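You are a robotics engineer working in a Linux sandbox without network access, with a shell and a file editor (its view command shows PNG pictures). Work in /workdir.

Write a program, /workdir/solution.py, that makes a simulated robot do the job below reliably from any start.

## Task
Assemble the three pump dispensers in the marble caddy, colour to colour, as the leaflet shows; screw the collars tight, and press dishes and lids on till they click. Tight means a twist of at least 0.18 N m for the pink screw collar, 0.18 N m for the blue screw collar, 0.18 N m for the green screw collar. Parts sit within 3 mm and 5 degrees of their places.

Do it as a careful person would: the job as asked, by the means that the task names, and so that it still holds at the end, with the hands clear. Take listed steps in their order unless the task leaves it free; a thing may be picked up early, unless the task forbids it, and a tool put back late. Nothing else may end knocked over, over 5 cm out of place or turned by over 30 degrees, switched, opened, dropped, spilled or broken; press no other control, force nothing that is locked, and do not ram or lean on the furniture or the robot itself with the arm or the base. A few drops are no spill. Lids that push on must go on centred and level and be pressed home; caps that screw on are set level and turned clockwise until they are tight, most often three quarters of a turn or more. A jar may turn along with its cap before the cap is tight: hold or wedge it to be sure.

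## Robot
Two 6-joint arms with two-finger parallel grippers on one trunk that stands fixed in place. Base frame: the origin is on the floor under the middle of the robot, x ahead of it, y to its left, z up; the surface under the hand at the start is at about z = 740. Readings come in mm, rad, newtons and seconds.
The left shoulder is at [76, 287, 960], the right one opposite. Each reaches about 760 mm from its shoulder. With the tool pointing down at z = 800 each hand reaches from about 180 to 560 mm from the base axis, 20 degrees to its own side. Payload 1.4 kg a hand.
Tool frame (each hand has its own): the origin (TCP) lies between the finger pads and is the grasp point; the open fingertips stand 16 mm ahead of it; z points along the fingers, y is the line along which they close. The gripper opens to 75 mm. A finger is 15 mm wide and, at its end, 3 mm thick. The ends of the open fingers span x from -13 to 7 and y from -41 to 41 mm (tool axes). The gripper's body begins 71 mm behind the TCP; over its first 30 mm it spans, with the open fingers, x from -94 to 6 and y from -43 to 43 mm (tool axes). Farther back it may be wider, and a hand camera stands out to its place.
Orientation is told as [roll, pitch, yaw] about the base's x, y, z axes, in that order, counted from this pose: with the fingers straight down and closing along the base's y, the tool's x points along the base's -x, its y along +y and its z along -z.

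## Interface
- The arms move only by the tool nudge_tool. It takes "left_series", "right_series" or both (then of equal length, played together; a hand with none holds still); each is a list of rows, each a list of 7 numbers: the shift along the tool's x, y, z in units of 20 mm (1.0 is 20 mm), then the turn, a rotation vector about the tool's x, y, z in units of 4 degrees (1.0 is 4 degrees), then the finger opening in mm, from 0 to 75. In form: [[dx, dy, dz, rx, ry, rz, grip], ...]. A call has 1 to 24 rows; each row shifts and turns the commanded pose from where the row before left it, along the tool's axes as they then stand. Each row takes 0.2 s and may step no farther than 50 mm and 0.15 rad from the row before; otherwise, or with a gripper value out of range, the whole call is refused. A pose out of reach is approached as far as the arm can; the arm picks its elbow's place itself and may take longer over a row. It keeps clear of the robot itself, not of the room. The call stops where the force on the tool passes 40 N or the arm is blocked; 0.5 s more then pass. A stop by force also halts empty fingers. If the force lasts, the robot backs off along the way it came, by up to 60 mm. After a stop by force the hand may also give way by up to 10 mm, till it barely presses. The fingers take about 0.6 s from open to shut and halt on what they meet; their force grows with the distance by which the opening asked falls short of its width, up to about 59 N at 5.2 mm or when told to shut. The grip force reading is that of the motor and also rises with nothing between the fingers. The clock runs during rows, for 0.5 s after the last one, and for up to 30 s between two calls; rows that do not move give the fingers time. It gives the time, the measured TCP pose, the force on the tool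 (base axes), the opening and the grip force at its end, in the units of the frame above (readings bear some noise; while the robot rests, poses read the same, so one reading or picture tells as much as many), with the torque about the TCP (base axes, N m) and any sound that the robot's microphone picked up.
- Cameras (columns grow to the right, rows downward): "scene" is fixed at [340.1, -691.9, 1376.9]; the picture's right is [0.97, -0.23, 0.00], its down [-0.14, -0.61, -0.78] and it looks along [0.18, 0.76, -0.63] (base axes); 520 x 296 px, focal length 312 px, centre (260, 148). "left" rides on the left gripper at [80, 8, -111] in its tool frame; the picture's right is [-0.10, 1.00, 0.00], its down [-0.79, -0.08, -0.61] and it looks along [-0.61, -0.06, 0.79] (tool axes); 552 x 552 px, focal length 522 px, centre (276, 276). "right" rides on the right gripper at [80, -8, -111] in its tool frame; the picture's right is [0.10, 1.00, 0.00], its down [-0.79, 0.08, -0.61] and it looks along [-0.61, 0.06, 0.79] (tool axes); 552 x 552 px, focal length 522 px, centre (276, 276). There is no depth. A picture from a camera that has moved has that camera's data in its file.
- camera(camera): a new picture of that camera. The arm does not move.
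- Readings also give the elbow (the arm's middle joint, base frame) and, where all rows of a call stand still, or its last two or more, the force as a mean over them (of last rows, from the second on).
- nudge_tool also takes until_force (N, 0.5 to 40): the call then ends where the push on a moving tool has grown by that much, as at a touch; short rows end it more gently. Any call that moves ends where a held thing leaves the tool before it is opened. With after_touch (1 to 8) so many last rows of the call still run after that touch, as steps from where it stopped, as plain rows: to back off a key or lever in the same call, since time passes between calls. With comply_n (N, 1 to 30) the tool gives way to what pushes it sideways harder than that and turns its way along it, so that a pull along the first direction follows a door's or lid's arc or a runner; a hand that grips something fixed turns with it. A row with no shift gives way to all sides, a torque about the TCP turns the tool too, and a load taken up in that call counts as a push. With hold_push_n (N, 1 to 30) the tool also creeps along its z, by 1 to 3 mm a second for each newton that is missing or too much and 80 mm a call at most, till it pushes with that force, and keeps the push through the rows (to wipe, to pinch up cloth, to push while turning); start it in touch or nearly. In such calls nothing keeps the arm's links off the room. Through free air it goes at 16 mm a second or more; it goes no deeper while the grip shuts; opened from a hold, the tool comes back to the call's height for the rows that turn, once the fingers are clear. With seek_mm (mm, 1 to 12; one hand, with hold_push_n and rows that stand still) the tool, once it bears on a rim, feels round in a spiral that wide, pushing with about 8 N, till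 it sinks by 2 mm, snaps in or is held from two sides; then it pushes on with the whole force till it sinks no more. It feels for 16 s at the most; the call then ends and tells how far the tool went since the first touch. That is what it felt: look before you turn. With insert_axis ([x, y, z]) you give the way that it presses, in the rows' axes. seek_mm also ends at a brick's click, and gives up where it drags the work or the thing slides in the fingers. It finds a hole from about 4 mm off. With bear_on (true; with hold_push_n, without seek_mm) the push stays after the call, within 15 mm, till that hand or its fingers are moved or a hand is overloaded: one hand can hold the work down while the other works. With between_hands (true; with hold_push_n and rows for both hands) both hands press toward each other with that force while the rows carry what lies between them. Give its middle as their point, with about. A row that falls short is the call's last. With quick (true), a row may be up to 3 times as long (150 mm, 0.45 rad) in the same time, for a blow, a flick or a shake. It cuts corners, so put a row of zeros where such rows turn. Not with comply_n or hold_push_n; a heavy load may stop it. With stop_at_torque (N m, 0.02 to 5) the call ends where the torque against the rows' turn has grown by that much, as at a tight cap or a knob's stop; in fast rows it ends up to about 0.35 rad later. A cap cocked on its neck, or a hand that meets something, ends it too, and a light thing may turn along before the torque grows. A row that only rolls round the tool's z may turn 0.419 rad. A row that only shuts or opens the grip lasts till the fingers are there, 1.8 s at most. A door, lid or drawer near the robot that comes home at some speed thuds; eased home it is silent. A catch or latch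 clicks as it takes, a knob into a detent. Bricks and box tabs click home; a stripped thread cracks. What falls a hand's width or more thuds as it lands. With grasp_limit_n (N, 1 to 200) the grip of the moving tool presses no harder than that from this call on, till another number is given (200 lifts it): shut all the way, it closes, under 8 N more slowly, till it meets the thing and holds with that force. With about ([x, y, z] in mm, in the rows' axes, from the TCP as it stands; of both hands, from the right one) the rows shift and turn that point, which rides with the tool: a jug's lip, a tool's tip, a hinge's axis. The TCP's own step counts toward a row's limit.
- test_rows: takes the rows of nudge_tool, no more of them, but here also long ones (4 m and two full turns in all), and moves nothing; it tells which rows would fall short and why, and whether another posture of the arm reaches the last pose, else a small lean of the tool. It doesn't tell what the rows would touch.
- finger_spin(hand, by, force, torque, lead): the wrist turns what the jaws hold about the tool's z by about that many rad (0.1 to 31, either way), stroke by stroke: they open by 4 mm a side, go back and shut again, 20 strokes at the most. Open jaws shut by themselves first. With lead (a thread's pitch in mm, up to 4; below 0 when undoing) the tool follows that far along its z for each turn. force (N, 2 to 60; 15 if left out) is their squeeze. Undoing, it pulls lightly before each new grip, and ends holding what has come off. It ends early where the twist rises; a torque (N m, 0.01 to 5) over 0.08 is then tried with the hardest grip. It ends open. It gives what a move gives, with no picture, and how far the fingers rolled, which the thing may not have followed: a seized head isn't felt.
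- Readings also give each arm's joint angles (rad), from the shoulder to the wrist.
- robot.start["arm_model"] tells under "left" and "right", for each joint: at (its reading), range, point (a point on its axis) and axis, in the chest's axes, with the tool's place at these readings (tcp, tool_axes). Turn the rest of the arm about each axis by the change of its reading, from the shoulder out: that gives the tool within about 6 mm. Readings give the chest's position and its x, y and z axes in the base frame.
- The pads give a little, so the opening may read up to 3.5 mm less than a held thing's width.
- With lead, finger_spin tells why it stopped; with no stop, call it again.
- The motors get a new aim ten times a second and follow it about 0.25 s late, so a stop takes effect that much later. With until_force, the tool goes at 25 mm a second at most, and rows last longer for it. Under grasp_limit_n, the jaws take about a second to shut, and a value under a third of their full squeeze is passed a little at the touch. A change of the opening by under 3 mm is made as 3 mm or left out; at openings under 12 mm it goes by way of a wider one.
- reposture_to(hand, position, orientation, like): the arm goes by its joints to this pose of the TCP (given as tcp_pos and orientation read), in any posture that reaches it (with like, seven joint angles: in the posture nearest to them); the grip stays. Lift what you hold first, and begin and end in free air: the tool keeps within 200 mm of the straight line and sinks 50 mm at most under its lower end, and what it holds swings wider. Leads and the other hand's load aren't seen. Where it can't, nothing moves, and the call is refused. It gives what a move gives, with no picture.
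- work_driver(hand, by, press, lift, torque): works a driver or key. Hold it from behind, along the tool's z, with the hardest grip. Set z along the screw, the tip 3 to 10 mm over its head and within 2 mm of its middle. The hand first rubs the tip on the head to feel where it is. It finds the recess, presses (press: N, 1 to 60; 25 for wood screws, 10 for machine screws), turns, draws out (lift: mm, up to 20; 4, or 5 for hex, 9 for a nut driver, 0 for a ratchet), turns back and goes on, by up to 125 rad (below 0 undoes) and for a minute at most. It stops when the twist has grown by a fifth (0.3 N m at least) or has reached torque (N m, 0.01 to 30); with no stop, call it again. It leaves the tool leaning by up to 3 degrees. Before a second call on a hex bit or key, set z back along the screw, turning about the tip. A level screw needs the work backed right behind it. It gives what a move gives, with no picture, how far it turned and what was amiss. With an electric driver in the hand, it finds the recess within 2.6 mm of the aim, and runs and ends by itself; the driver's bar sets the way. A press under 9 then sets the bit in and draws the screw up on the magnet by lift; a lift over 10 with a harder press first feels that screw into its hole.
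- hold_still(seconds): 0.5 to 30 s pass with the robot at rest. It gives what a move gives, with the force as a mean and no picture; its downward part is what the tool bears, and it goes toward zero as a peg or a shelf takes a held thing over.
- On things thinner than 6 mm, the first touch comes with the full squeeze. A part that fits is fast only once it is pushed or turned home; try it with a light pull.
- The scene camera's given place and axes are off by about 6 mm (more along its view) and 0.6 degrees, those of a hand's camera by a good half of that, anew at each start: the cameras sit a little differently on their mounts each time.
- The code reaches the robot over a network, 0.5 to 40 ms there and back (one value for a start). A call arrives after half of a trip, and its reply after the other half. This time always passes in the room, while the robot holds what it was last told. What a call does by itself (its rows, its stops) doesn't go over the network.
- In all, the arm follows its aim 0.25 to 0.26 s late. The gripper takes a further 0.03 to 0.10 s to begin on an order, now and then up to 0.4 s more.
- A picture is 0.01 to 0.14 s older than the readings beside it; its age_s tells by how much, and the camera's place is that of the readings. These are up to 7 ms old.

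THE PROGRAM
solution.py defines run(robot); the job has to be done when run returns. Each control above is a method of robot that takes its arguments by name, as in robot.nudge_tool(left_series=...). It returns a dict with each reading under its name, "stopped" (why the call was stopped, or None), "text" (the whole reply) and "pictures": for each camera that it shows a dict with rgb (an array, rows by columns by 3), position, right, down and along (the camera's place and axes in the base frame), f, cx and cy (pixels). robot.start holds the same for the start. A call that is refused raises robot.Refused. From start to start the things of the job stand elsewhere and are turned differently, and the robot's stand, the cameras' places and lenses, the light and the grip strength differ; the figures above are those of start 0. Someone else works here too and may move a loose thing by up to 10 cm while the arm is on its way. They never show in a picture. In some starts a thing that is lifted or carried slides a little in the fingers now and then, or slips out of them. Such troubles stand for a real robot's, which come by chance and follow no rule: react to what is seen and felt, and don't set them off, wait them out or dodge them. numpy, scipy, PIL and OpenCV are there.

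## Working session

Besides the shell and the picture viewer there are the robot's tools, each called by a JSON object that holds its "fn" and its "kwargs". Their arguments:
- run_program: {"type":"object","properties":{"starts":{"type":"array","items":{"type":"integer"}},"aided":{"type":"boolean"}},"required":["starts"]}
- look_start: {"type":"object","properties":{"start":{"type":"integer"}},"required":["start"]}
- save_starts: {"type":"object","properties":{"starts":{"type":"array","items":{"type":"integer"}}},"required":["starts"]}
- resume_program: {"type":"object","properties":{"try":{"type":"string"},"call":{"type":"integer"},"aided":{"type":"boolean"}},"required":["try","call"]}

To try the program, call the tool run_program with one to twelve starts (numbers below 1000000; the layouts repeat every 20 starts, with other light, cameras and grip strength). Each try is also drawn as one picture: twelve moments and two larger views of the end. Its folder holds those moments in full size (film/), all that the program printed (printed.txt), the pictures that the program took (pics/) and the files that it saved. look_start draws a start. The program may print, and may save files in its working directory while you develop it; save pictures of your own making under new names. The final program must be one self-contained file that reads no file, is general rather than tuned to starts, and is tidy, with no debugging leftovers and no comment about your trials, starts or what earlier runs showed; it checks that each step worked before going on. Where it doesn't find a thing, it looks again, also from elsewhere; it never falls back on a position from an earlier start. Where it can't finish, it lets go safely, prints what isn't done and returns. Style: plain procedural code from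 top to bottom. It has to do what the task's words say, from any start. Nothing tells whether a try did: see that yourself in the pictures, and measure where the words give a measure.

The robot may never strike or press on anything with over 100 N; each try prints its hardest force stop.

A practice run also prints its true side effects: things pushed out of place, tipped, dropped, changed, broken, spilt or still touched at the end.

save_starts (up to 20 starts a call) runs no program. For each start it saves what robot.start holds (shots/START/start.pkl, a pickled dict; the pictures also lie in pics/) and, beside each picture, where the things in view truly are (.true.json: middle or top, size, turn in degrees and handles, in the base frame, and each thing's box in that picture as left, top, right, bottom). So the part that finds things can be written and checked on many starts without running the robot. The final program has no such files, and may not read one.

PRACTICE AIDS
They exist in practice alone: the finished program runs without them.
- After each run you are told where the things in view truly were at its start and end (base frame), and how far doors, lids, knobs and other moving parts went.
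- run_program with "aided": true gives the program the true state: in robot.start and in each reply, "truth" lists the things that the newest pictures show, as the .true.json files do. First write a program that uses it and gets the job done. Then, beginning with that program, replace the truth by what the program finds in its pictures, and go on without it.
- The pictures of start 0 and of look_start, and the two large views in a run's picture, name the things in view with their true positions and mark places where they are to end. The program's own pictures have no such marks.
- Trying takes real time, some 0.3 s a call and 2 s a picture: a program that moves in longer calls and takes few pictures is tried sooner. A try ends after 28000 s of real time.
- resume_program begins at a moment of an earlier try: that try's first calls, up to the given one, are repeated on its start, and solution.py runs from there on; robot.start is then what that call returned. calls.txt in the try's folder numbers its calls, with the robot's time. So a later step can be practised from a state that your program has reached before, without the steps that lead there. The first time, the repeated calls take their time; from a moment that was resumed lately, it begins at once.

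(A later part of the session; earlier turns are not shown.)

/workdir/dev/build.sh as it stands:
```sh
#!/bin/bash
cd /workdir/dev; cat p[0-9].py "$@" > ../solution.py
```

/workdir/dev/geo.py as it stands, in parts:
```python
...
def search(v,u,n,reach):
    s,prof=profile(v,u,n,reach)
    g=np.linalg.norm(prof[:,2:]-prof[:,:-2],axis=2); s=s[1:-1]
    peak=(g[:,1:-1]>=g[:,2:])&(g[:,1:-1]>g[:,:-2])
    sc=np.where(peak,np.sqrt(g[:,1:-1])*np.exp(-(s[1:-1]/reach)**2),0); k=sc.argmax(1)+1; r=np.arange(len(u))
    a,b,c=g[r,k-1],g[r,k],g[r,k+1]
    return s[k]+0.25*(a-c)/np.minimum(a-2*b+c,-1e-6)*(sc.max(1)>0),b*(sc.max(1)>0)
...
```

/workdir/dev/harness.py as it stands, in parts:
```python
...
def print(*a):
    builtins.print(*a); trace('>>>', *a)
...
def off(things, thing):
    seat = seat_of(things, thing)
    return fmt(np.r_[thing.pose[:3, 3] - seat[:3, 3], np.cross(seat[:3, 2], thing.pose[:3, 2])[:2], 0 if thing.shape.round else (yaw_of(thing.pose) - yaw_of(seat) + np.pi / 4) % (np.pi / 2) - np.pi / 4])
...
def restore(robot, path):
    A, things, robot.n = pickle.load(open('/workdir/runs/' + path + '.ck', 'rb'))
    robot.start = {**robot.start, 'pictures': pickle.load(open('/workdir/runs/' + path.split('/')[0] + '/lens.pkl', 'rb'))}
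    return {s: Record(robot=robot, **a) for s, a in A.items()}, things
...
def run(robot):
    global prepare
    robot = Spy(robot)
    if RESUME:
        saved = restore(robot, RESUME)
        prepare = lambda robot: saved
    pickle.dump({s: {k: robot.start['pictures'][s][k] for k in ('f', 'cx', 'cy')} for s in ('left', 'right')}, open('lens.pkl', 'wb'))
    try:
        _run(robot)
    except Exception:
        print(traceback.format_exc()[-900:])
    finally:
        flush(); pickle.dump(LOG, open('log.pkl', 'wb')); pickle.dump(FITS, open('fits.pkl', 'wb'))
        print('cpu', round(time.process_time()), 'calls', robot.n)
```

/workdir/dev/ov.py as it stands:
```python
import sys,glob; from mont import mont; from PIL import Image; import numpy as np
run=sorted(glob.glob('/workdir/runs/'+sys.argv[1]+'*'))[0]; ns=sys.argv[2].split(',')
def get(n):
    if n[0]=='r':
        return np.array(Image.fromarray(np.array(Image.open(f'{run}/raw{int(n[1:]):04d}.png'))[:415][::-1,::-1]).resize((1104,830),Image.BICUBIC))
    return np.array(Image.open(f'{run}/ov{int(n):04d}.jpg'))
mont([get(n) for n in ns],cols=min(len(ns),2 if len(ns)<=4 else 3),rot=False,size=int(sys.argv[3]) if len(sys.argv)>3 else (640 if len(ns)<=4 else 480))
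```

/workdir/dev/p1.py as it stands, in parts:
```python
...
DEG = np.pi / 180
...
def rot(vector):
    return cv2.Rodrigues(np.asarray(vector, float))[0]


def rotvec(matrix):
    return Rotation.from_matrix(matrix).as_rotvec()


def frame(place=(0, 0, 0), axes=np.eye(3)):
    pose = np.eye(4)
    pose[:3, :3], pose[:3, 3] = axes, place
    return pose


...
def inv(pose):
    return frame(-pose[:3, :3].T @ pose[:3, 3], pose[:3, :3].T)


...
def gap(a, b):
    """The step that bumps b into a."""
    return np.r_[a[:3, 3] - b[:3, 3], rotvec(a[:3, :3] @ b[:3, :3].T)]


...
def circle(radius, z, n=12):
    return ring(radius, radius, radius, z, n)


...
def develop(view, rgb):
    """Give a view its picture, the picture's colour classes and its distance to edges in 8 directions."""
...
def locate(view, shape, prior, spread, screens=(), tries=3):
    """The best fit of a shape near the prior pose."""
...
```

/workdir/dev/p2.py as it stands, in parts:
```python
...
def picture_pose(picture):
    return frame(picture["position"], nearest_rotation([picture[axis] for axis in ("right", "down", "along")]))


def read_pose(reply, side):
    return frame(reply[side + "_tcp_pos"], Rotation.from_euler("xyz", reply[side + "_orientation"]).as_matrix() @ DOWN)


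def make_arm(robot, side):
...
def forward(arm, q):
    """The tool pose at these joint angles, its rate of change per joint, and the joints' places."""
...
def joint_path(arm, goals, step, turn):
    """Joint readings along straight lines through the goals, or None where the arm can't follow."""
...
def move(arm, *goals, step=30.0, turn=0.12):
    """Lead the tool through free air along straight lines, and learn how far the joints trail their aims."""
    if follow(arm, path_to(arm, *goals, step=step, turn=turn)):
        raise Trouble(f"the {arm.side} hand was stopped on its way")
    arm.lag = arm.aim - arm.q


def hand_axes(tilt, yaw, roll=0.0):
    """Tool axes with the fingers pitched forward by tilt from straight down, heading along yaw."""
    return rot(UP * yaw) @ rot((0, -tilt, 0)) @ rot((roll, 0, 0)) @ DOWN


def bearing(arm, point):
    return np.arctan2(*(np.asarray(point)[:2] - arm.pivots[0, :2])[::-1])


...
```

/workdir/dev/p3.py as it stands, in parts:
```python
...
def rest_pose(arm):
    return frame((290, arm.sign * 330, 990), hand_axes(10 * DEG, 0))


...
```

View /tmp/a.png

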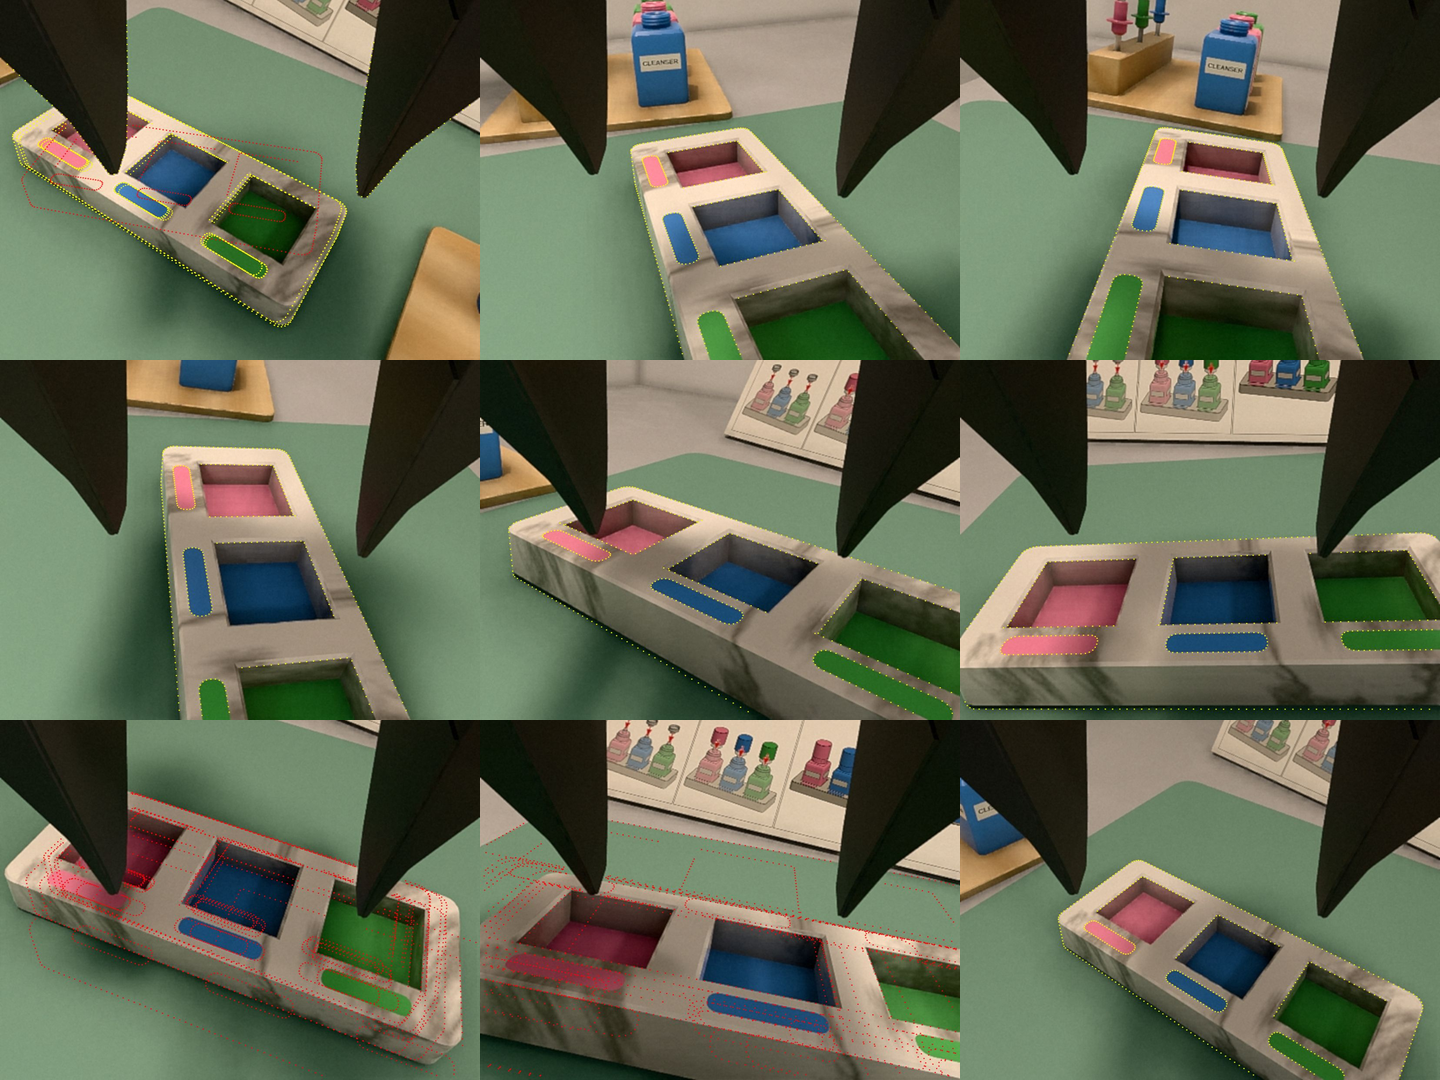

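```bash
cd /workdir; cat > /tmp/l.py <<'E'
import pickle,sys,numpy as np
np.set_printoptions(precision=3,suppress=True,linewidth=200)
L=pickle.load(open(f'/workdir/runs/{sys.argv[1]}/log.pkl','rb'))
a,b=int(sys.argv[2]),int(sys.argv[3]); side=sys.argv[4]
for name,kw,rep in L:
    if a<=rep['n']<=b:
        if name=='camera':
            p=rep['pictures'][side] if side in rep['pictures'] else None
            print(rep['n'],'cam',p and p['position'],p and p['along'],p and p.get('age_s'))
        else:
            print(rep['n'],name,len(kw.get(side+'_series',[])),rep['clock'],rep[side+'_tcp_pos'],rep[side+'_joint angles'],rep['stopped'], rep['text'][:int(sys.argv[5])] if len(sys.argv)>5 else '')
E
./py /tmp/l.py 020_start1 13 25 right 150
```

```text
13 nudge_tool 8 18.0 [429.3, 38.0, 828.9] [0.745, 0.613, 0.0, 1.742, 0.131, 1.639, 0.215] None clock: 18.0
left_tcp_pos: [289.9, 329.3, 991.5]
left_orientation: [-0.002, -0.167, -0.004]
left_wrist_force: [1.2, -0.5, 0.8]
left_ft_torque: [0.0, 0.
14 cam [322.3 -39.2 867. ] [ 0.79   0.559 -0.251] 0.038
15 nudge_tool 6 19.9 [428.3, 55.5, 850.5] [0.761, 0.682, 0.0, 1.475, 0.49, 1.738, 0.796] None clock: 19.9
left_tcp_pos: [289.9, 329.3, 991.4]
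left_orientation: [-0.002, -0.167, -0.004]
left_wrist_force: [0.4, 0.4, 0.0]
left_ft_torque: [0.03, 0.
16 cam [306.9  34.6 909.8] [ 0.903  0.142 -0.406] 0.043
17 nudge_tool 5 21.6 [435.3, 63.6, 873.7] [0.759, 1.152, 0.0, 0.456, 1.319, 1.672, 0.538] None clock: 21.6
left_tcp_pos: [289.9, 329.3, 991.4]
left_orientation: [-0.002, -0.167, -0.004]
left_wrist_force: [0.4, 0.4, -0.1]
left_ft_torque: [0.01, -
18 cam [337.1  30.8 963.2] [ 0.744  0.238 -0.624] 0.035
19 nudge_tool 5 24.2 [426.4, 63.9, 803.2] [0.864, 0.867, 0.0, 1.332, 0.553, 2.0, 0.738] None clock: 24.2
left_tcp_pos: [289.9, 329.1, 991.4]
left_orientation: [-0.002, -0.167, -0.004]
left_wrist_force: [-0.2, -0.8, 0.2]
left_ft_torque: [-0.01,
20 cam [299.6  52.3 854.8] [ 0.938  0.08  -0.336] 0.033
21 nudge_tool 6 26.8 [397.9, 22.3, 915.2] [0.74, 0.602, 0.0, 1.3, 0.874, 1.574, 0.243] None clock: 26.8
left_tcp_pos: [289.8, 329.2, 991.4]
left_orientation: [-0.002, -0.167, -0.004]
left_wrist_force: [-0.1, 0.3, 0.2]
left_ft_torque: [-0.02, 
22 cam [306.1 -47.1 990. ] [ 0.688  0.504 -0.522] 0.047
23 nudge_tool 7 29.0 [457.3, -7.6, 856.4] [0.534, 0.644, 0.0, 1.532, 0.475, 1.141, -0.518] None clock: 29.0
left_tcp_pos: [289.8, 329.2, 991.4]
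left_orientation: [-0.002, -0.167, -0.004]
left_wrist_force: [0.3, 0.2, -0.3]
left_ft_torque: [0.01, 0
24 cam [ 419.9 -134.   897.1] [ 0.28   0.921 -0.27 ] 0.031
25 nudge_tool 5 30.7 [455.8, -10.8, 948.4] [0.529, 0.571, 0.0, 1.271, 0.827, 1.138, -0.524] None clock: 30.7
left_tcp_pos: [289.8, 329.2, 991.4]
left_orientation: [-0.002, -0.167, -0.004]
left_wrist_force: [0.9, 0.6, 0.4]
left_ft_torque: [0.0, 0.0
```

```bash
cd /workdir; cat > dev/off.py <<'E'
"""offline helpers: load program modules and logged runs"""
import pickle, glob, numpy as np, cv2, types, sys
def prog():
    m = types.ModuleType('prog'); sys.modules['prog'] = m
    exec(compile(''.join(open(f).read() for f in sorted(glob.glob('/workdir/dev/p[0-9].py'))), 'prog', 'exec'), m.__dict__)
    return m
def raw(run, n): return cv2.imread(f'/workdir/runs/{run}/raw{n:04d}.png')[:, :, ::-1].copy()
def load(run, name): return pickle.load(open(f'/workdir/runs/{run}/{name}', 'rb'))
def fmt(d): return "[" + " ".join(f"{v:.1f}" for v in d[:3]) + " | " + " ".join(f"{np.degrees(v):.1f}" for v in d[3:]) + "]"
np.set_printoptions(precision=2, suppress=True, linewidth=170)
E
cat > /tmp/t.py <<'E'
from off import *
P=prog(); run='020_start1'
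F=load(run,'fits.pkl'); lens=load(run,'lens.pkl')['right']
for n,shape,vp,prior,spread,screens,pose,q in F:
    if n<=24 and getattr(shape,'radius',0)==118: print(n,round(q,2),prior[:3,3],fmt(P.gap(pose,prior)),np.round(spread[0],1))
for n in (18,20):
    f=[f for f in F if f[0]==n and getattr(f[1],'radius',0)==118][0]
    v=P.develop(P.Record(pose=f[2],f=lens['f'],centre=np.array([lens['cx'],lens['cy']])-.5,screens=f[5]),raw(run,n))
    for k in range(4):
        r=P.locate(v,f[1],f[3],np.repeat([15,.05],3),tries=8); print(n,r.quality,fmt(P.gap(r.pose,f[3])))
E
./py /tmp/t.py
```

```text
6 0.83 [489.  69. 740.] [-12.0 -3.1 17.4 | 5.6 -1.0 3.4] 11.0
6 0.67 [507.  75. 740.] [-25.1 -8.2 11.9 | 5.5 -2.0 -12.9] 11.0
6 0.83 [501.  66. 740.] [-24.0 -0.1 17.4 | 5.5 -1.4 11.4] 11.0
6 0.68 [507.  57. 740.] [-25.1 13.1 12.3 | 4.5 -3.5 23.0] 11.0
6 0.68 [480.  60. 740.] [1.8 10.1 12.3 | 4.5 -3.5 23.0] 11.0
6 0.24 [528.  90. 740.] [-19.5 -3.1 -16.6 | 0.8 -0.5 -8.4] 11.0
8 0.97 [471.06  34.6  740.  ] [1.3 -2.2 -0.7 | 0.3 -0.5 -0.3] 9.6
10 0.98 [471.9   31.24 740.  ] [-0.9 -0.7 -0.0 | -0.1 0.2 -0.1] 9.6
12 1.0 [472.43  31.74 740.  ] [-0.8 1.9 0.7 | 0.2 -0.3 0.1] 3.6
14 0.92 [468.77  30.05 740.  ] [-0.5 1.2 2.1 | 0.4 -0.1 -0.1] 3.6
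16 0.91 [467.82  31.13 740.  ] [0.4 1.1 1.0 | 0.0 0.0 -0.1] 3.6
18 0.26 [468.85  31.43 740.  ] [7.0 0.8 12.6 | -0.0 -0.2 -0.6] 3.6
18 0.47 [507.85  61.43 740.  ] [-0.3 -0.0 1.5 | 0.5 -0.1 2.0] 6.0
18 0.44 [525.85  67.43 740.  ] [-2.8 -6.1 3.0 | 1.0 1.4 -14.0] 6.0
18 0.42 [513.85  49.43 740.  ] [-6.9 2.8 1.9 | 0.6 -0.2 -6.0] 6.0
18 0.36 [525.85  55.43 740.  ] [-1.8 -0.5 0.9 | 0.1 0.5 11.8] 6.0
18 0.42 [552.85  55.43 740.  ] [-27.5 6.0 -0.1 | 0.1 -0.5 -0.1] 6.0
18 0.39 [522.85  43.43 740.  ] [-2.6 10.9 3.7 | -1.1 -0.6 10.6] 6.0
20 0.31 [468.85  31.43 740.  ] [13.4 -4.1 1.1 | -2.2 -0.3 0.4] 3.6
20 0.26 [432.85  19.43 740.  ] [-3.3 -2.9 -5.7 | -0.3 0.8 -1.9] 6.0
20 0.32 [432.85   7.43 740.  ] [-12.7 4.7 -1.1 | 0.4 -0.7 -1.6] 6.0
20 0.27 [447.85  28.43 740.  ] [-10.2 -13.3 -9.8 | -0.7 1.0 -14.5] 6.0
20 0.26 [453.85  19.43 740.  ] [-15.7 -1.2 -10.3 | -0.9 0.9 -10.8] 6.0
20 0.32 [429.85  -7.57 740.  ] [-7.4 8.5 -2.7 | -1.6 0.0 16.8] 6.0
20 0.26 [426.85  40.43 740.  ] [8.6 16.9 -9.5 | -0.1 1.4 -21.7] 6.0
22 0.88 [468.85  31.43 740.  ] [1.7 -1.3 0.5 | 0.1 0.2 -0.2] 3.6
24 0.99 [469.79  30.99 740.  ] [0.1 -0.2 -0.5 | -0.0 0.0 0.0] 3.6
18 0.8152249621779875 [23.6 22.6 26.7 | 3.2 -3.3 0.2]
18 0.819397760650622 [23.6 22.6 26.7 | 3.2 -3.3 0.2]
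18 0.8152202492158872 [23.6 22.6 26.7 | 3.2 -3.3 0.2]
18 0.8152252911820281 [23.6 22.6 26.7 | 3.2 -3.3 0.2]
20 0.9258757346381253 [-17.8 -19.9 -17.0 | -2.3 2.0 0.0]
20 0.9258808770305379 [-17.8 -19.9 -17.0 | -2.3 2.0 0.0]
20 0.9258773250047013 [-17.8 -19.9 -17.0 | -2.3 2.0 0.0]
20 0.9258728772197566 [-17.8 -19.9 -17.0 | -2.3 2.0 0.0]
```

```bash
cd /workdir; cat > /tmp/t.py <<'E'
from off import *
P=prog(); run='020_start1'
L=load(run,'log.pkl'); last=None; M=None
for name,kw,rep in L[:26]:
    if name=='camera':
        pp=P.picture_pose(rep['pictures']['right']); m=P.inv(P.read_pose(last,'right'))@pp
        M=m if M is None else M
        print(rep['n'],fmt(P.gap(pp@P.inv(M),P.read_pose(last,'right'))), list(rep.keys()) if rep['n']==18 else '')
    else:
        last=rep
        if rep['n'] in (17,19): print(np.array(kw['right_series'])); print(rep['text'][-500:])
E
./py /tmp/t.py; sed -n 15,22p runs/020_start1/calls.txt | cut -c1-100
```

```text
4 [0.0 0.0 0.0 | -0.0 -0.0 0.0] 
6 [-0.5 -0.4 -0.2 | 0.0 -0.0 -0.0] 
8 [-0.6 -1.2 -0.2 | -0.0 0.1 0.1] 
10 [-0.7 -1.2 -0.4 | -0.0 0.1 0.1] 
12 [-0.6 -1.3 -0.5 | 0.1 0.2 -0.0] 
14 [-0.3 -0.3 -0.4 | 0.1 0.0 0.1] 
16 [0.3 0.2 -0.0 | 0.0 -0.0 0.0] 
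[[-0.15  0.13 -0.11  0.48  1.   -1.11 75.  ]
 [-0.13  0.1  -0.13  0.48  1.02 -1.1  75.  ]
 [-0.11  0.08 -0.14  0.48  1.02 -1.1  75.  ]
 [-0.07  0.04 -0.15  0.48  1.02 -1.1  75.  ]
 [ 0.    0.    0.    0.    0.    0.   75.  ]]
.122]
left_elbow: [43.0, 297.9, 1221.0]
right_tcp_pos: [435.3, 63.6, 873.7]
right_orientation: [0.024, -0.234, 0.208]
right_wrist_force: [-2.6, -2.7, 0.7]
right_ft_torque: [0.02, -0.01, -0.01]
right_opening: 75.0
right_grip_force: 0.0
right_joint angles: [0.759, 1.152, 0.0, 0.456, 1.319, 1.672, 0.538]
right_elbow: [249.8, -119.8, 1067.0]
right joints allow a turn about the tool's z of: [1.396, 0.0]
chest position: [-0.0, 0.0, 960.0]
chest axes: [[1.0, 0.0, 0.0], [0.0, 1.0, 0.0], [0.0, 0.0, 1.0]]
18 [0.9 0.0 0.7 | 0.2 -0.2 -0.0] ['stopped', 'text', 'taken', 'truth', 'pictures', 'n']
[[ 0.06  0.11  0.57  0.27 -1.44  0.63 75.  ]
 [ 0.23  0.09  0.59  0.31 -1.39  0.61 75.  ]
 [ 0.31  0.08  0.57  0.31 -1.39  0.62 75.  ]
 [ 0.38  0.07  0.55  0.31 -1.38  0.62 75.  ]
 [ 0.    0.    0.    0.    0.    0.   75.  ]]
0.122]
left_elbow: [43.0, 297.9, 1221.0]
right_tcp_pos: [426.4, 63.9, 803.2]
right_orientation: [-0.035, -0.571, 0.05]
right_wrist_force: [2.7, 2.7, -0.9]
right_ft_torque: [0.0, -0.01, -0.02]
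right_opening: 75.0
right_grip_force: 0.1
right_joint angles: [0.864, 0.867, 0.0, 1.332, 0.553, 2.0, 0.738]
right_elbow: [204.0, -131.9, 1131.1]
right joints allow a turn about the tool's z of: [1.222, -2.793]
chest position: [-0.0, 0.0, 960.0]
chest axes: [[1.0, 0.0, 0.0], [0.0, 1.0, 0.0], [0.0, 0.0, 1.0]]
20 [0.2 -0.1 1.4 | 0.1 -0.1 0.1] 
22 [-0.2 -0.6 -0.4 | 0.1 -0.0 -0.0] 
24 [-0.6 -1.0 -0.4 | 0.0 0.1 0.0] 
15 19.9 s nudge_tool
16 20.0 s camera
17 21.6 s nudge_tool
18 21.7 s camera
19 24.2 s nudge_tool
20 24.3 s camera
21 26.8 s nudge_tool
22 26.8 s camera
```

```bash
cd /workdir; cat > /tmp/t.py <<'E'
from off import *
P=prog(); run='020_start1'
L={r['n']:r for _,_,r in load(run,'log.pkl')}
F=load(run,'fits.pkl'); seen=set()
for n,shape,vp,prior,spread,screens,pose,q in F:
    if n<=24 and getattr(shape,'radius',0)==118 and n not in seen:
        seen.add(n); pp=P.picture_pose(L[n]['pictures']['right']); print(n,fmt(P.gap(vp,pp)), L[n]['taken'], L[n]['pictures']['right']['age_s'])
print(L[18]['text'])
E
./py /tmp/t.py
```

```text
6 [-0.0 -0.0 -0.0 | -0.0 0.0 0.0]  0.037
8 [-7.9 -8.1 -0.8 | -5.0 1.0 -0.6]  0.047
10 [-12.8 -9.5 -0.4 | -5.2 1.8 -1.8]  0.029
12 [-7.4 -7.0 2.0 | -5.5 0.7 -1.3]  0.034
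14 [-6.3 -13.3 -3.1 | -5.5 0.8 -1.7]  0.038
16 [-3.4 -14.4 -8.6 | -6.1 0.7 -0.7]  0.043
18 [-1.4 -10.5 -3.2 | -6.0 0.5 0.1]  0.035
20 [-1.0 -17.5 -5.5 | -6.3 0.1 -0.5]  0.033
22 [-4.2 -10.0 -2.5 | -5.9 0.6 -0.3]  0.047
24 [-9.8 -9.1 0.3 | -5.2 1.6 -0.9]  0.031
taken
```

```bash
cd /workdir; cat > /tmp/t.py <<'E'
from off import *
P=prog(); run='020_start1'
L={r['n']:r for _,_,r in load(run,'log.pkl')}
for n in (15,16,17,18,19,20,21,22):
    print(n,[t for t in L[n].get('truth') or [] if 'caddy' in t['name']])
E
./py /tmp/t.py; ls runs/020_start1/pics | head -30 | tr '\n' ' '; ./py dev/ov.py 020_start1 r16,r18,r20,r22
```

```text
15 [{'name': 'marble dispenser caddy', 'centre': [483.0, 40.0, 753.0], 'size': [220.0, 84.0, 26.0], 'yaw': -90.0, 'tilt': 0, 'foot_top_z': [740.0, 766.0]}]
16 [{'name': 'marble dispenser caddy', 'centre': [483.0, 40.0, 753.0], 'size': [220.0, 84.0, 26.0], 'yaw': -90.0, 'tilt': 0, 'foot_top_z': [740.0, 766.0]}]
17 [{'name': 'marble dispenser caddy', 'centre': [483.0, 40.0, 753.0], 'size': [220.0, 84.0, 26.0], 'yaw': -90.0, 'tilt': 0, 'foot_top_z': [740.0, 766.0]}]
18 [{'name': 'marble dispenser caddy', 'centre': [483.0, 40.0, 753.0], 'size': [220.0, 84.0, 26.0], 'yaw': -90.0, 'tilt': 0, 'foot_top_z': [740.0, 766.0]}]
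19 [{'name': 'marble dispenser caddy', 'centre': [483.0, 40.0, 753.0], 'size': [220.0, 84.0, 26.0], 'yaw': -90.0, 'tilt': 0, 'foot_top_z': [740.0, 766.0]}]
20 [{'name': 'marble dispenser caddy', 'centre': [483.0, 40.0, 753.0], 'size': [220.0, 84.0, 26.0], 'yaw': -90.0, 'tilt': 0, 'foot_top_z': [740.0, 766.0]}]
21 [{'name': 'marble dispenser caddy', 'centre': [483.0, 40.0, 753.0], 'size': [220.0, 84.0, 26.0], 'yaw': -90.0, 'tilt': 0, 'foot_top_z': [740.0, 766.0]}]
22 [{'name': 'marble dispenser caddy', 'centre': [483.0, 40.0, 753.0], 'size': [220.0, 84.0, 26.0], 'yaw': -90.0, 'tilt': 0, 'foot_top_z': [740.0, 766.0]}]
000_left.json 000_left.png 000_right.json 000_right.png 000_scene.json 000_scene.png 005_right.json 005_right.png 007_right.json 007_right.png 010_right.json 010_right.png 012_right.json 012_right.png 014_right.json 014_right.png 017_right.json 017_right.png 019_right.json 019_right.png 021_right.json 021_right.png 024_right.json 024_right.png 026_right.json 026_right.png 028_right.json 028_right.png 032_right.json 032_right.png 
```

View /tmp/a.png

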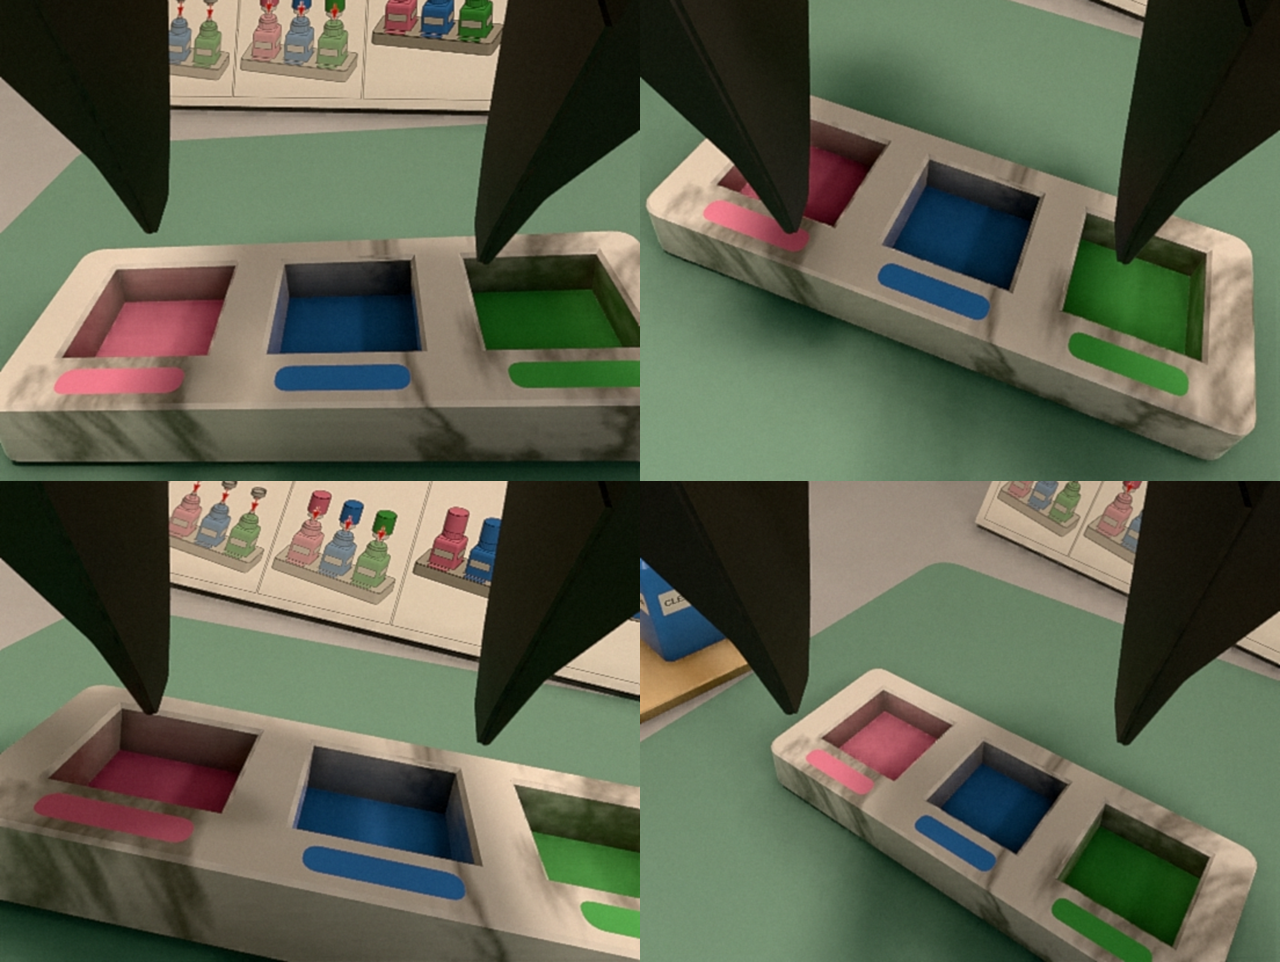

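```bash
cd /workdir; cat > solution.py <<'E'
import cv2, numpy as np
def run(robot):
    ims = []
    for k in range(4):
        p = robot.camera(camera="right")["pictures"]["right"]
        ims.append(p["rgb"]); print(p["position"], p["along"], p["age_s"])
        r = robot.hold_still(seconds=0.5); print(r["clock"], r["right_joint angles"])
    cv2.imwrite("m.png", np.hstack(ims)[::-1, ::-1, ::-1])
E
```

```text
(no output)
```

{"fn": "resume_program", "kwargs": {"try": "020_start1", "call": 17, "aided": true}}

```text
start 1: the program ran to its end; ended at 26 s after 8 calls; force stops 0; side effects: none; picture: runs/021_start1/film.png
truly, at the start (base frame, mm): marble dispenser caddy middle [483.0, 40.0, 753.0], turned -90.0 degrees; pink square bottle middle [500.0, 363.0, 789.0], turned -98.0 degrees; pink pump core middle [380.0, 304.0, 795.0], turned -98.0 degrees; blue square bottle middle [489.0, 289.0, 789.0], turned -98.0 degrees; blue pump core middle [401.0, 453.0, 795.0], turned -98.0 degrees; green square bottle middle [510.0, 437.0, 789.0], turned -98.0 degrees; green pump core middle [391.0, 378.0, 795.0], turned -98.0 degrees; pink screw collar middle [365.0, -177.0, 758.0], turned -90.0 degrees; steel pump dish middle [443.0, -177.0, 757.0], turned -90.0 degrees; pink dust lid middle [521.0, -327.0, 767.0], turned -90.0 degrees; blue screw collar middle [365.0, -252.0, 758.0], turned -90.0 degrees; steel pump dish middle [443.0, -252.0, 757.0], turned -90.0 degrees; blue dust lid middle [521.0, -177.0, 767.0], turned -90.0 degrees; green screw collar middle [365.0, -327.0, 758.0], turned -90.0 degrees; steel pump dish middle [443.0, -327.0, 757.0], turned -90.0 degrees; green dust lid middle [521.0, -252.0, 767.0], turned -90.0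 degrees
truly, at the end (base frame, mm): marble dispenser caddy middle [483.0, 40.0, 753.0], turned -90.0 degrees; pink square bottle middle [500.0, 363.0, 789.0], turned -98.0 degrees; pink pump core middle [380.0, 304.0, 795.0], turned -98.0 degrees; blue square bottle middle [489.0, 289.0, 789.0], turned -98.0 degrees; blue pump core middle [401.0, 453.0, 795.0], turned -98.0 degrees; green square bottle middle [510.0, 437.0, 789.0], turned -98.0 degrees; green pump core middle [391.0, 378.0, 795.0], turned -98.0 degrees; pink screw collar middle [365.0, -177.0, 758.0], turned -90.0 degrees; steel pump dish middle [443.0, -177.0, 757.0], turned -90.0 degrees; pink dust lid middle [521.0, -327.0, 767.0], turned -90.0 degrees; blue screw collar middle [365.0, -252.0, 758.0], turned -90.0 degrees; steel pump dish middle [443.0, -252.0, 757.0], turned -90.0 degrees; blue dust lid middle [521.0, -177.0, 767.0], turned -90.0 degrees; green screw collar middle [365.0, -327.0, 758.0], turned -90.0 degrees; steel pump dish middle [443.0, -327.0, 757.0], turned -90.0 degrees; green dust lid middle [521.0, -252.0, 767.0], turned -90.0 degrees
[336.7  30.8 963.1] [ 0.7436  0.2378 -0.625 ] 0.049
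22.7 [0.757, 1.169, 0.0, 0.445, 1.314, 1.672, 0.538]
[338.3  32.2 957.2] [ 0.743   0.2374 -0.6258] 0.032
23.8 [0.757, 1.169, 0.0, 0.445, 1.311, 1.672, 0.538]
[338.8  32.5 956.7] [ 0.7443  0.2384 -0.6238] 0.048
24.9 [0.757, 1.169, 0.0, 0.436, 1.309, 1.672, 0.538]
[339.3  33.3 958.2] [ 0.7483  0.2421 -0.6177] 0.035
25.9 [0.759, 1.169, 0.0, 0.436, 1.309, 1.672, 0.538]
```

```bash
cd /workdir; ./py -c "
from off import *
a=cv2.imread('runs/021_start1/m.png'); b=cv2.imread('runs/020_start1/raw0018.png')[::-1,::-1]
cv2.imwrite('/tmp/a.png',cv2.resize(np.hstack([a,b]),None,fx=.6,fy=.6))"
```

```text
(no output)
```

View /tmp/a.png

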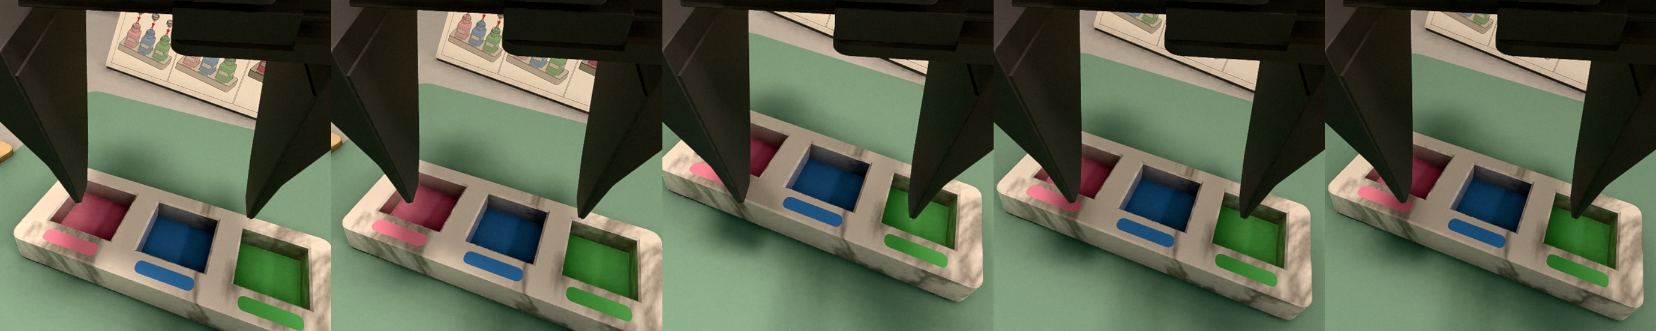

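```bash
cd /workdir
cat > /tmp/t.py <<'E'
from off import *
P=prog()
for run in ('020_start1','020_start6','020_start12','020_start2'):
  L=load(run,'log.pkl'); last=None
  keys=set()
  for name,kw,rep in L:
    keys|=set(rep)
    if name=='nudge_tool':
        side='left' if 'left_series' in kw else 'right'
        T=P.read_pose(last,side) if last else None
        if T is not None:
            for r in kw[side+'_series']:
                T=T@P.frame(np.array(r[:3])*20,P.rot(np.array(r[3:6])*4*P.DEG))
            g=P.gap(P.read_pose(rep,side),T)
            if np.linalg.norm(g[:3])>14 and not rep['stopped']:
                extra=[l for l in rep['text'].split('\n') if not l.startswith(('left_','right_','chest','clock'))]
                print(run,rep['n'],side,fmt(g),rep[side+'_tcp_pos'],rep[side+'_joint angles'],extra)
    if name!='camera': last=rep
print(keys)
E
./py /tmp/t.py | cut -c1-330 | head -40
```

```text
020_start1 19 right [-6.8 -7.8 -20.2 | -2.8 2.8 0.5] [426.4, 63.9, 803.2] [0.864, 0.867, 0.0, 1.332, 0.553, 2.0, 0.738] ["right joints allow a turn about the tool's z of: [1.222, -2.793]"]
020_start1 150 left [28.5 12.0 30.1 | 2.9 -7.5 -0.1] [405.4, 420.0, 913.7] [-0.36, -0.005, 0.0, 2.196, 0.29, 1.52, 0.01] ["left joints allow a turn about the tool's z of: [2.094, -2.094]"]
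020_start1 153 left [-20.7 -8.6 -15.2 | -2.7 7.8 0.5] [269.5, 362.4, 934.3] [-0.325, -0.044, 0.0, 2.047, 1.114, 1.538, 0.051] ["left joints allow a turn about the tool's z of: [2.269, -2.094]"]
020_start1 197 left [-89.5 -106.8 64.8 | 10.2 18.9 39.7] [189.3, 271.3, 948.1] [0.162, -0.571, 0.0, 2.342, 1.178, 1.506, -0.073] ["left hand out of reach, approached as far as the arm can: row 3 (row 3: the arm would meet the robot's body; short by 5.0 mm and 0.035 rad)", "left joints allow a turn about the tool's z of: [1.92, -
020_start1 199 left [82.9 -93.8 6.5 | -30.0 18.9 26.0] [189.3, 271.6, 948.0] [0.159, -0.572, 0.0, 2.342, 1.178, 1.504, -0.077] ["left hand out of reach, approached as far as the arm can: row 1 (row 1: the arm would meet the robot's body; short by 6.0 mm and 0.035 rad)", "left joints allow a turn about the tool's z of: [1.92, -2.
020_start1 200 left [45.8 -0.9 3.7 | -9.8 3.0 9.5] [189.2, 271.6, 947.9] [0.159, -0.572, 0.0, 2.342, 1.178, 1.504, -0.077] ["left hand out of reach, approached as far as the arm can: row 1 (row 1: the arm would meet the robot's body; short by 5.0 mm and 0.035 rad)", "left joints allow a turn about the tool's z of: [1.92, -2.094]
020_start1 202 left [27.6 22.5 -64.6 | -18.5 -19.5 20.3] [171.7, 268.2, 996.5] [0.52, -0.44, 0.0, 2.11, 1.475, 1.723, -0.061] ['left hand out of reach, approached as far as the arm can: row 11 (row 11: joint 4 at its end (1 is at the shoulder); short by 5.0 mm and 0.035 rad)', "left joints allow a turn about the tool's z of: [0.
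020_start1 203 left [2.4 39.5 -32.6 | -6.5 -14.0 13.3] [171.2, 267.9, 997.0] [0.531, -0.433, 0.0, 2.107, 1.482, 1.728, -0.061] ['left hand out of reach, approached as far as the arm can: row 1 (row 1: joint 4 at its end (1 is at the shoulder); short by 4.0 mm and 0.035 rad)', "left joints allow a turn about the tool's z of: [0.1
020_start1 205 left [0.1 -72.3 -151.6 | 14.2 -54.5 59.6] [171.1, 267.9, 997.0] [0.531, -0.433, 0.0, 2.107, 1.482, 1.728, -0.061] ['left hand out of reach, approached as far as the arm can: row 1 (row 1: joint 4 at its end (1 is at the shoulder); short by 7.0 mm and 0.052 rad)', "left joints allow a turn about the tool's z of: [0
020_start1 206 left [13.0 -13.6 -64.6 | 27.0 -23.2 32.4] [170.9, 268.8, 997.2] [0.527, -0.433, 0.0, 2.107, 1.484, 1.724, -0.079] ['left hand out of reach, approached as far as the arm can: row 1 (row 1: joint 4 at its end (1 is at the shoulder); short by 5.0 mm and 0.035 rad)', "left joints allow a turn about the tool's z of: [0
020_start1 208 left [85.3 20.6 19.2 | 26.9 -17.0 79.5] [166.7, 267.0, 994.7] [0.553, -0.447, 0.0, 2.124, 1.484, 1.693, -0.178] ['left hand out of reach, approached as far as the arm can: row 3 (row 3: joint 4 at its end (1 is at the shoulder); short by 4.0 mm and 0.07 rad)', "left joints allow a turn about the tool's z of: [0.17
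020_start1 209 left [-13.2 6.3 1.6 | 1.3 3.1 -0.5] [155.0, 223.1, 992.5] [0.621, -0.716, 0.0, 2.22, 1.396, 1.312, -0.981] ["left joints allow a turn about the tool's z of: [1.047, -2.967]"]
020_start1 214 left [-22.2 11.6 -25.1 | 1.4 -16.0 -2.6] [123.9, 123.8, 1013.1] [0.466, -0.492, 0.0, 2.272, 1.529, 0.489, -2.049] ['left hand out of reach, approached as far as the arm can: row 16 (row 16: joint 4, 6 at its end (1 is at the shoulder); short by 6.0 mm and 0.035 rad)', "left joints allow a turn about the tool's z o
020_start1 216 left [10.4 17.8 -155.6 | 19.1 -79.8 -0.1] [78.6, 106.5, 1035.0] [0.784, -1.063, 0.0, 2.506, 0.768, 0.63, -0.412] ["left hand out of reach, approached as far as the arm can: row 10 (row 10: the arm would meet the robot's body; short by 10.0 mm and 0.087 rad)", "left joints allow a turn about the tool's z of: [1.745
020_start1 219 left [-9.3 177.1 -154.7 | -21.9 -99.1 -6.6] [76.9, 106.1, 1037.4] [0.78, -1.075, 0.0, 2.513, 0.756, 0.618, -0.398] ["left hand out of reach, approached as far as the arm can: row 3 (row 3: the arm would meet the robot's body; short by 9.0 mm and 0.105 rad)", "left joints allow a turn about the tool's z of: [1.745,
{'right_elbow', "right joints allow a turn about the tool's z of", 'left_elbow', 'right_ft_torque', 'chest position', "left joints allow a turn about the tool's z of", 'clock', 'left_grip_force', 'left_mean force', 'right_grip_force', 'left_opening', 'taken', 'left_ft_torque', 'right_mean force', 'right_tcp_pos', 'right_joint an
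```

```bash
cd /workdir; cat > dev/x10.py <<'E'

import pickle
def run(robot):
    arm = make_arm(robot, "left")
    move(arm, rest_pose(arm))
    out, rng = [], np.random.default_rng(1)
    print(arm.limits.round(2).tolist())
    while len(out) < 500:
        p = np.array([rng.uniform(180, 480), rng.uniform(-100, 520), rng.uniform(750, 980)])
        T = frame(p, hand_axes(rng.uniform(5, 65) * DEG, bearing(arm, p) + rng.uniform(-100, 100) * DEG))
        path = joint_path(arm, [T], 30, 0.12)
        if path is None or (np.array(path) - arm.limits[:, 0]).min() < 0.05 or (arm.limits[:, 1] - np.array(path)).min() < 0.05 or path[-1][2] < 1.7:
            continue
        qs = np.array([arm.aim] + path)[np.linspace(0, len(path), 12).round().astype(int)]
        poses = [forward(arm, q)[0] for q in qs]
        steps = [inv(a) @ b for a, b in zip(poses, poses[1:])]
        rows = [[*(s[:3, 3] / 20).tolist(), *(rotvec(s[:3, :3]) / (4 * DEG)).tolist(), 75.0] for s in steps]
        out.append((qs, robot.test_rows(left_series=rows)["text"]))
    pickle.dump(out, open("body.pkl", "wb"))
    print(set(t[:150] for _, t in out[:12]))
E
dev/build.sh x10.py
```

```text
(no output)
```

{"fn": "resume_program", "kwargs": {"try": "020_start1", "call": 0, "aided": true}}

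```text
refused: call: 1 to 220 in that try
```

{"fn": "run_program", "kwargs": {"starts": [1], "aided": true}}

```text
start 1: the program ran to its end; ended at 30 s after 501 calls; force stops 0; side effects: none; picture: runs/022_start1/film.png
truly, at the start (base frame, mm): marble dispenser caddy middle [483.0, 40.0, 753.0], turned -90.0 degrees; pink square bottle middle [500.0, 363.0, 789.0], turned -98.0 degrees; pink pump core middle [380.0, 304.0, 795.0], turned -98.0 degrees; blue square bottle middle [489.0, 289.0, 789.0], turned -98.0 degrees; blue pump core middle [401.0, 453.0, 795.0], turned -98.0 degrees; green square bottle middle [510.0, 437.0, 789.0], turned -98.0 degrees; green pump core middle [391.0, 378.0, 795.0], turned -98.0 degrees; pink screw collar middle [365.0, -177.0, 758.0], turned -90.0 degrees; steel pump dish middle [443.0, -177.0, 757.0], turned -90.0 degrees; pink dust lid middle [521.0, -327.0, 767.0], turned -90.0 degrees; blue screw collar middle [365.0, -252.0, 758.0], turned -90.0 degrees; steel pump dish middle [443.0, -252.0, 757.0], turned -90.0 degrees; blue dust lid middle [521.0, -177.0, 767.0], turned -90.0 degrees; green screw collar middle [365.0, -327.0, 758.0], turned -90.0 degrees; steel pump dish middle [443.0, -327.0, 757.0], turned -90.0 degrees; green dust lid middle [521.0, -252.0, 767.0], turned -90.0 degrees
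truly, at the end (base frame, mm): marble dispenser caddy middle [483.0, 40.0, 753.0], turned -90.0 degrees; pink square bottle middle [500.0, 363.0, 789.0], turned -98.0 degrees; pink pump core middle [380.0, 304.0, 795.0], turned -98.0 degrees; blue square bottle middle [489.0, 289.0, 789.0], turned -98.0 degrees; blue pump core middle [401.0, 453.0, 795.0], turned -98.0 degrees; green square bottle middle [510.0, 437.0, 789.0], turned -98.0 degrees; green pump core middle [391.0, 378.0, 795.0], turned -98.0 degrees; pink screw collar middle [365.0, -177.0, 758.0], turned -90.0 degrees; steel pump dish middle [443.0, -177.0, 757.0], turned -90.0 degrees; pink dust lid middle [521.0, -327.0, 767.0], turned -90.0 degrees; blue screw collar middle [365.0, -252.0, 758.0], turned -90.0 degrees; steel pump dish middle [443.0, -252.0, 757.0], turned -90.0 degrees; blue dust lid middle [521.0, -177.0, 767.0], turned -90.0 degrees; green screw collar middle [365.0, -327.0, 758.0], turned -90.0 degrees; steel pump dish middle [443.0, -327.0, 757.0], turned -90.0 degrees; green dust lid middle [521.0, -252.0, 767.0], turned -90.0 degrees
[[-2.58, 3.02], [-1.54, 2.06], [0.03, 3.05], [-1.54, 1.54], [0.03, 3.11], [-2.06, 2.06]]
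{'every row is in reach', "left hand would fall short: row 7, 8, 10, 11 (row 7: the arm would meet the robot's body; short by 12.0 mm and 0.087 rad; no clear posture reaches the", "left hand would fall short: row 9, 11 (row 9: the arm would meet the robot's body; short by 5.0 mm and 0.0 rad; no clear posture reaches the last pose"}
```

```bash
cd /workdir; cat > /tmp/t.py <<'E'
from off import *
import re
P=prog()
D=load('022_start1','body.pkl')
ok=[];bad=[];why={}
for qs,t in D:
    m=re.search(r'short: row ([\d, ]+) \(row \d+: ([^;]+);',t)
    rows=[int(x) for x in m.group(1).split(',')] if m else []
    if m: why[m.group(2)]=why.get(m.group(2),0)+1
    for k in range(1,12):
        if rows and k==rows[0]:
            if 'body' in m.group(2): bad.append(qs[k])
            break
        ok.append(qs[k])
ok=np.array(ok);bad=np.array(bad);print(len(ok),len(bad),why)
print(bad[np.argsort(bad[:,2])][:40])
im=np.full((700,1400,3),255,np.uint8)
for Q,c in ((ok,(0,160,0)),(bad,(255,0,0))):
    for q in Q:
        cv2.circle(im,(int((q[2]-1.5)*450),int(350-q[3]*220)),2,c,-1)
        cv2.circle(im,(700+int((q[2]-1.5)*450),int(350-q[1]*220)),2,c,-1)
for v in (2,2.25,2.5,2.75):
    for o in (0,700): cv2.line(im,(o+int((v-1.5)*450),0),(o+int((v-1.5)*450),700),(180,180,180),1)
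for v in (-1,0,1): cv2.line(im,(0,350-v*220),(1400,350-v*220),(180,180,180),1)
cv2.imwrite('/tmp/a.png',im[:,:,::-1])
E
./py /tmp/t.py
```

```text
5236 79 {"the arm would meet the robot's body": 79, 'the arm would meet the other arm': 18}
[[ 1.3   0.56  1.83  0.59  2.14  1.27]
 [ 1.12  0.5   1.83  0.92  2.51  1.7 ]
 [ 1.16  0.3   1.93  0.67  1.33 -0.75]
 [ 1.1   0.46  2.01  0.51  1.46 -0.6 ]
 [ 1.13  0.27  2.01  0.8   1.39 -1.27]
 [ 1.09  0.45  2.07  0.39  1.64  0.31]
 [ 1.1   0.27  2.14  0.46  2.54  1.23]
 [ 1.22  0.39  2.23  0.55  2.11  1.62]
 [ 1.07  0.24  2.24  0.31  2.5   1.13]
 [ 1.19  0.19  2.3   0.46  2.23  1.26]
 [ 1.02  0.16  2.32  0.39  1.54 -0.11]
 [ 1.21  0.31  2.33 -0.13  2.17  0.67]
 [ 0.98  0.19  2.34  0.35  2.3   1.14]
 [-0.11 -0.31  2.39  0.97  1.57  0.03]
 [ 0.58  0.4   2.4   0.46  1.04 -1.81]
 [-1.    0.34  2.44  0.22  1.55 -0.13]
 [-0.26 -0.41  2.46  0.79  1.64  0.13]
 [ 0.13 -0.75  2.47  0.8   1.37 -0.12]
 [ 0.   -0.76  2.49  0.81  1.65  0.07]
 [ 0.35 -0.7   2.49  0.81  1.71  0.25]
 [ 0.08 -0.73  2.5   0.78  1.54 -0.02]
 [ 0.93  0.14  2.5   0.04  1.22 -0.56]
 [ 1.05  0.15  2.5  -0.1   1.85  0.45]
 [ 0.27 -0.23  2.52  0.72  1.58  0.1 ]
 [-0.49 -0.85  2.52  0.75  1.57 -0.09]
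 [ 0.34 -0.64  2.52  0.69  1.69  0.23]
 [ 0.31 -0.29  2.53  0.69  1.55 -0.08]
 [ 0.36 -0.79  2.54  0.77  1.84  0.35]
 [ 0.43 -0.61  2.54  0.66  1.39 -0.17]
 [-0.02 -0.85  2.54  0.82  1.81  0.29]
 [ 0.99  0.05  2.55 -0.01  1.88  0.52]
 [ 0.93 -0.02  2.57 -0.08  2.26  0.67]
 [-1.01  0.23  2.57  0.21  1.29 -1.12]
 [ 0.08 -0.8   2.57  0.73  2.07  0.46]
 [ 0.32 -0.57  2.57  0.62  1.38 -0.19]
 [ 1.04  0.15  2.57  0.19  1.94  1.  ]
 [-0.47 -0.4   2.58  0.84  1.67  0.7 ]
 [-0.39 -1.01  2.58  0.97  0.87 -0.72]
 [ 0.13 -0.56  2.59  0.65  1.68  0.21]
 [-0.57 -0.62  2.59  0.55  1.7   0.02]]
```

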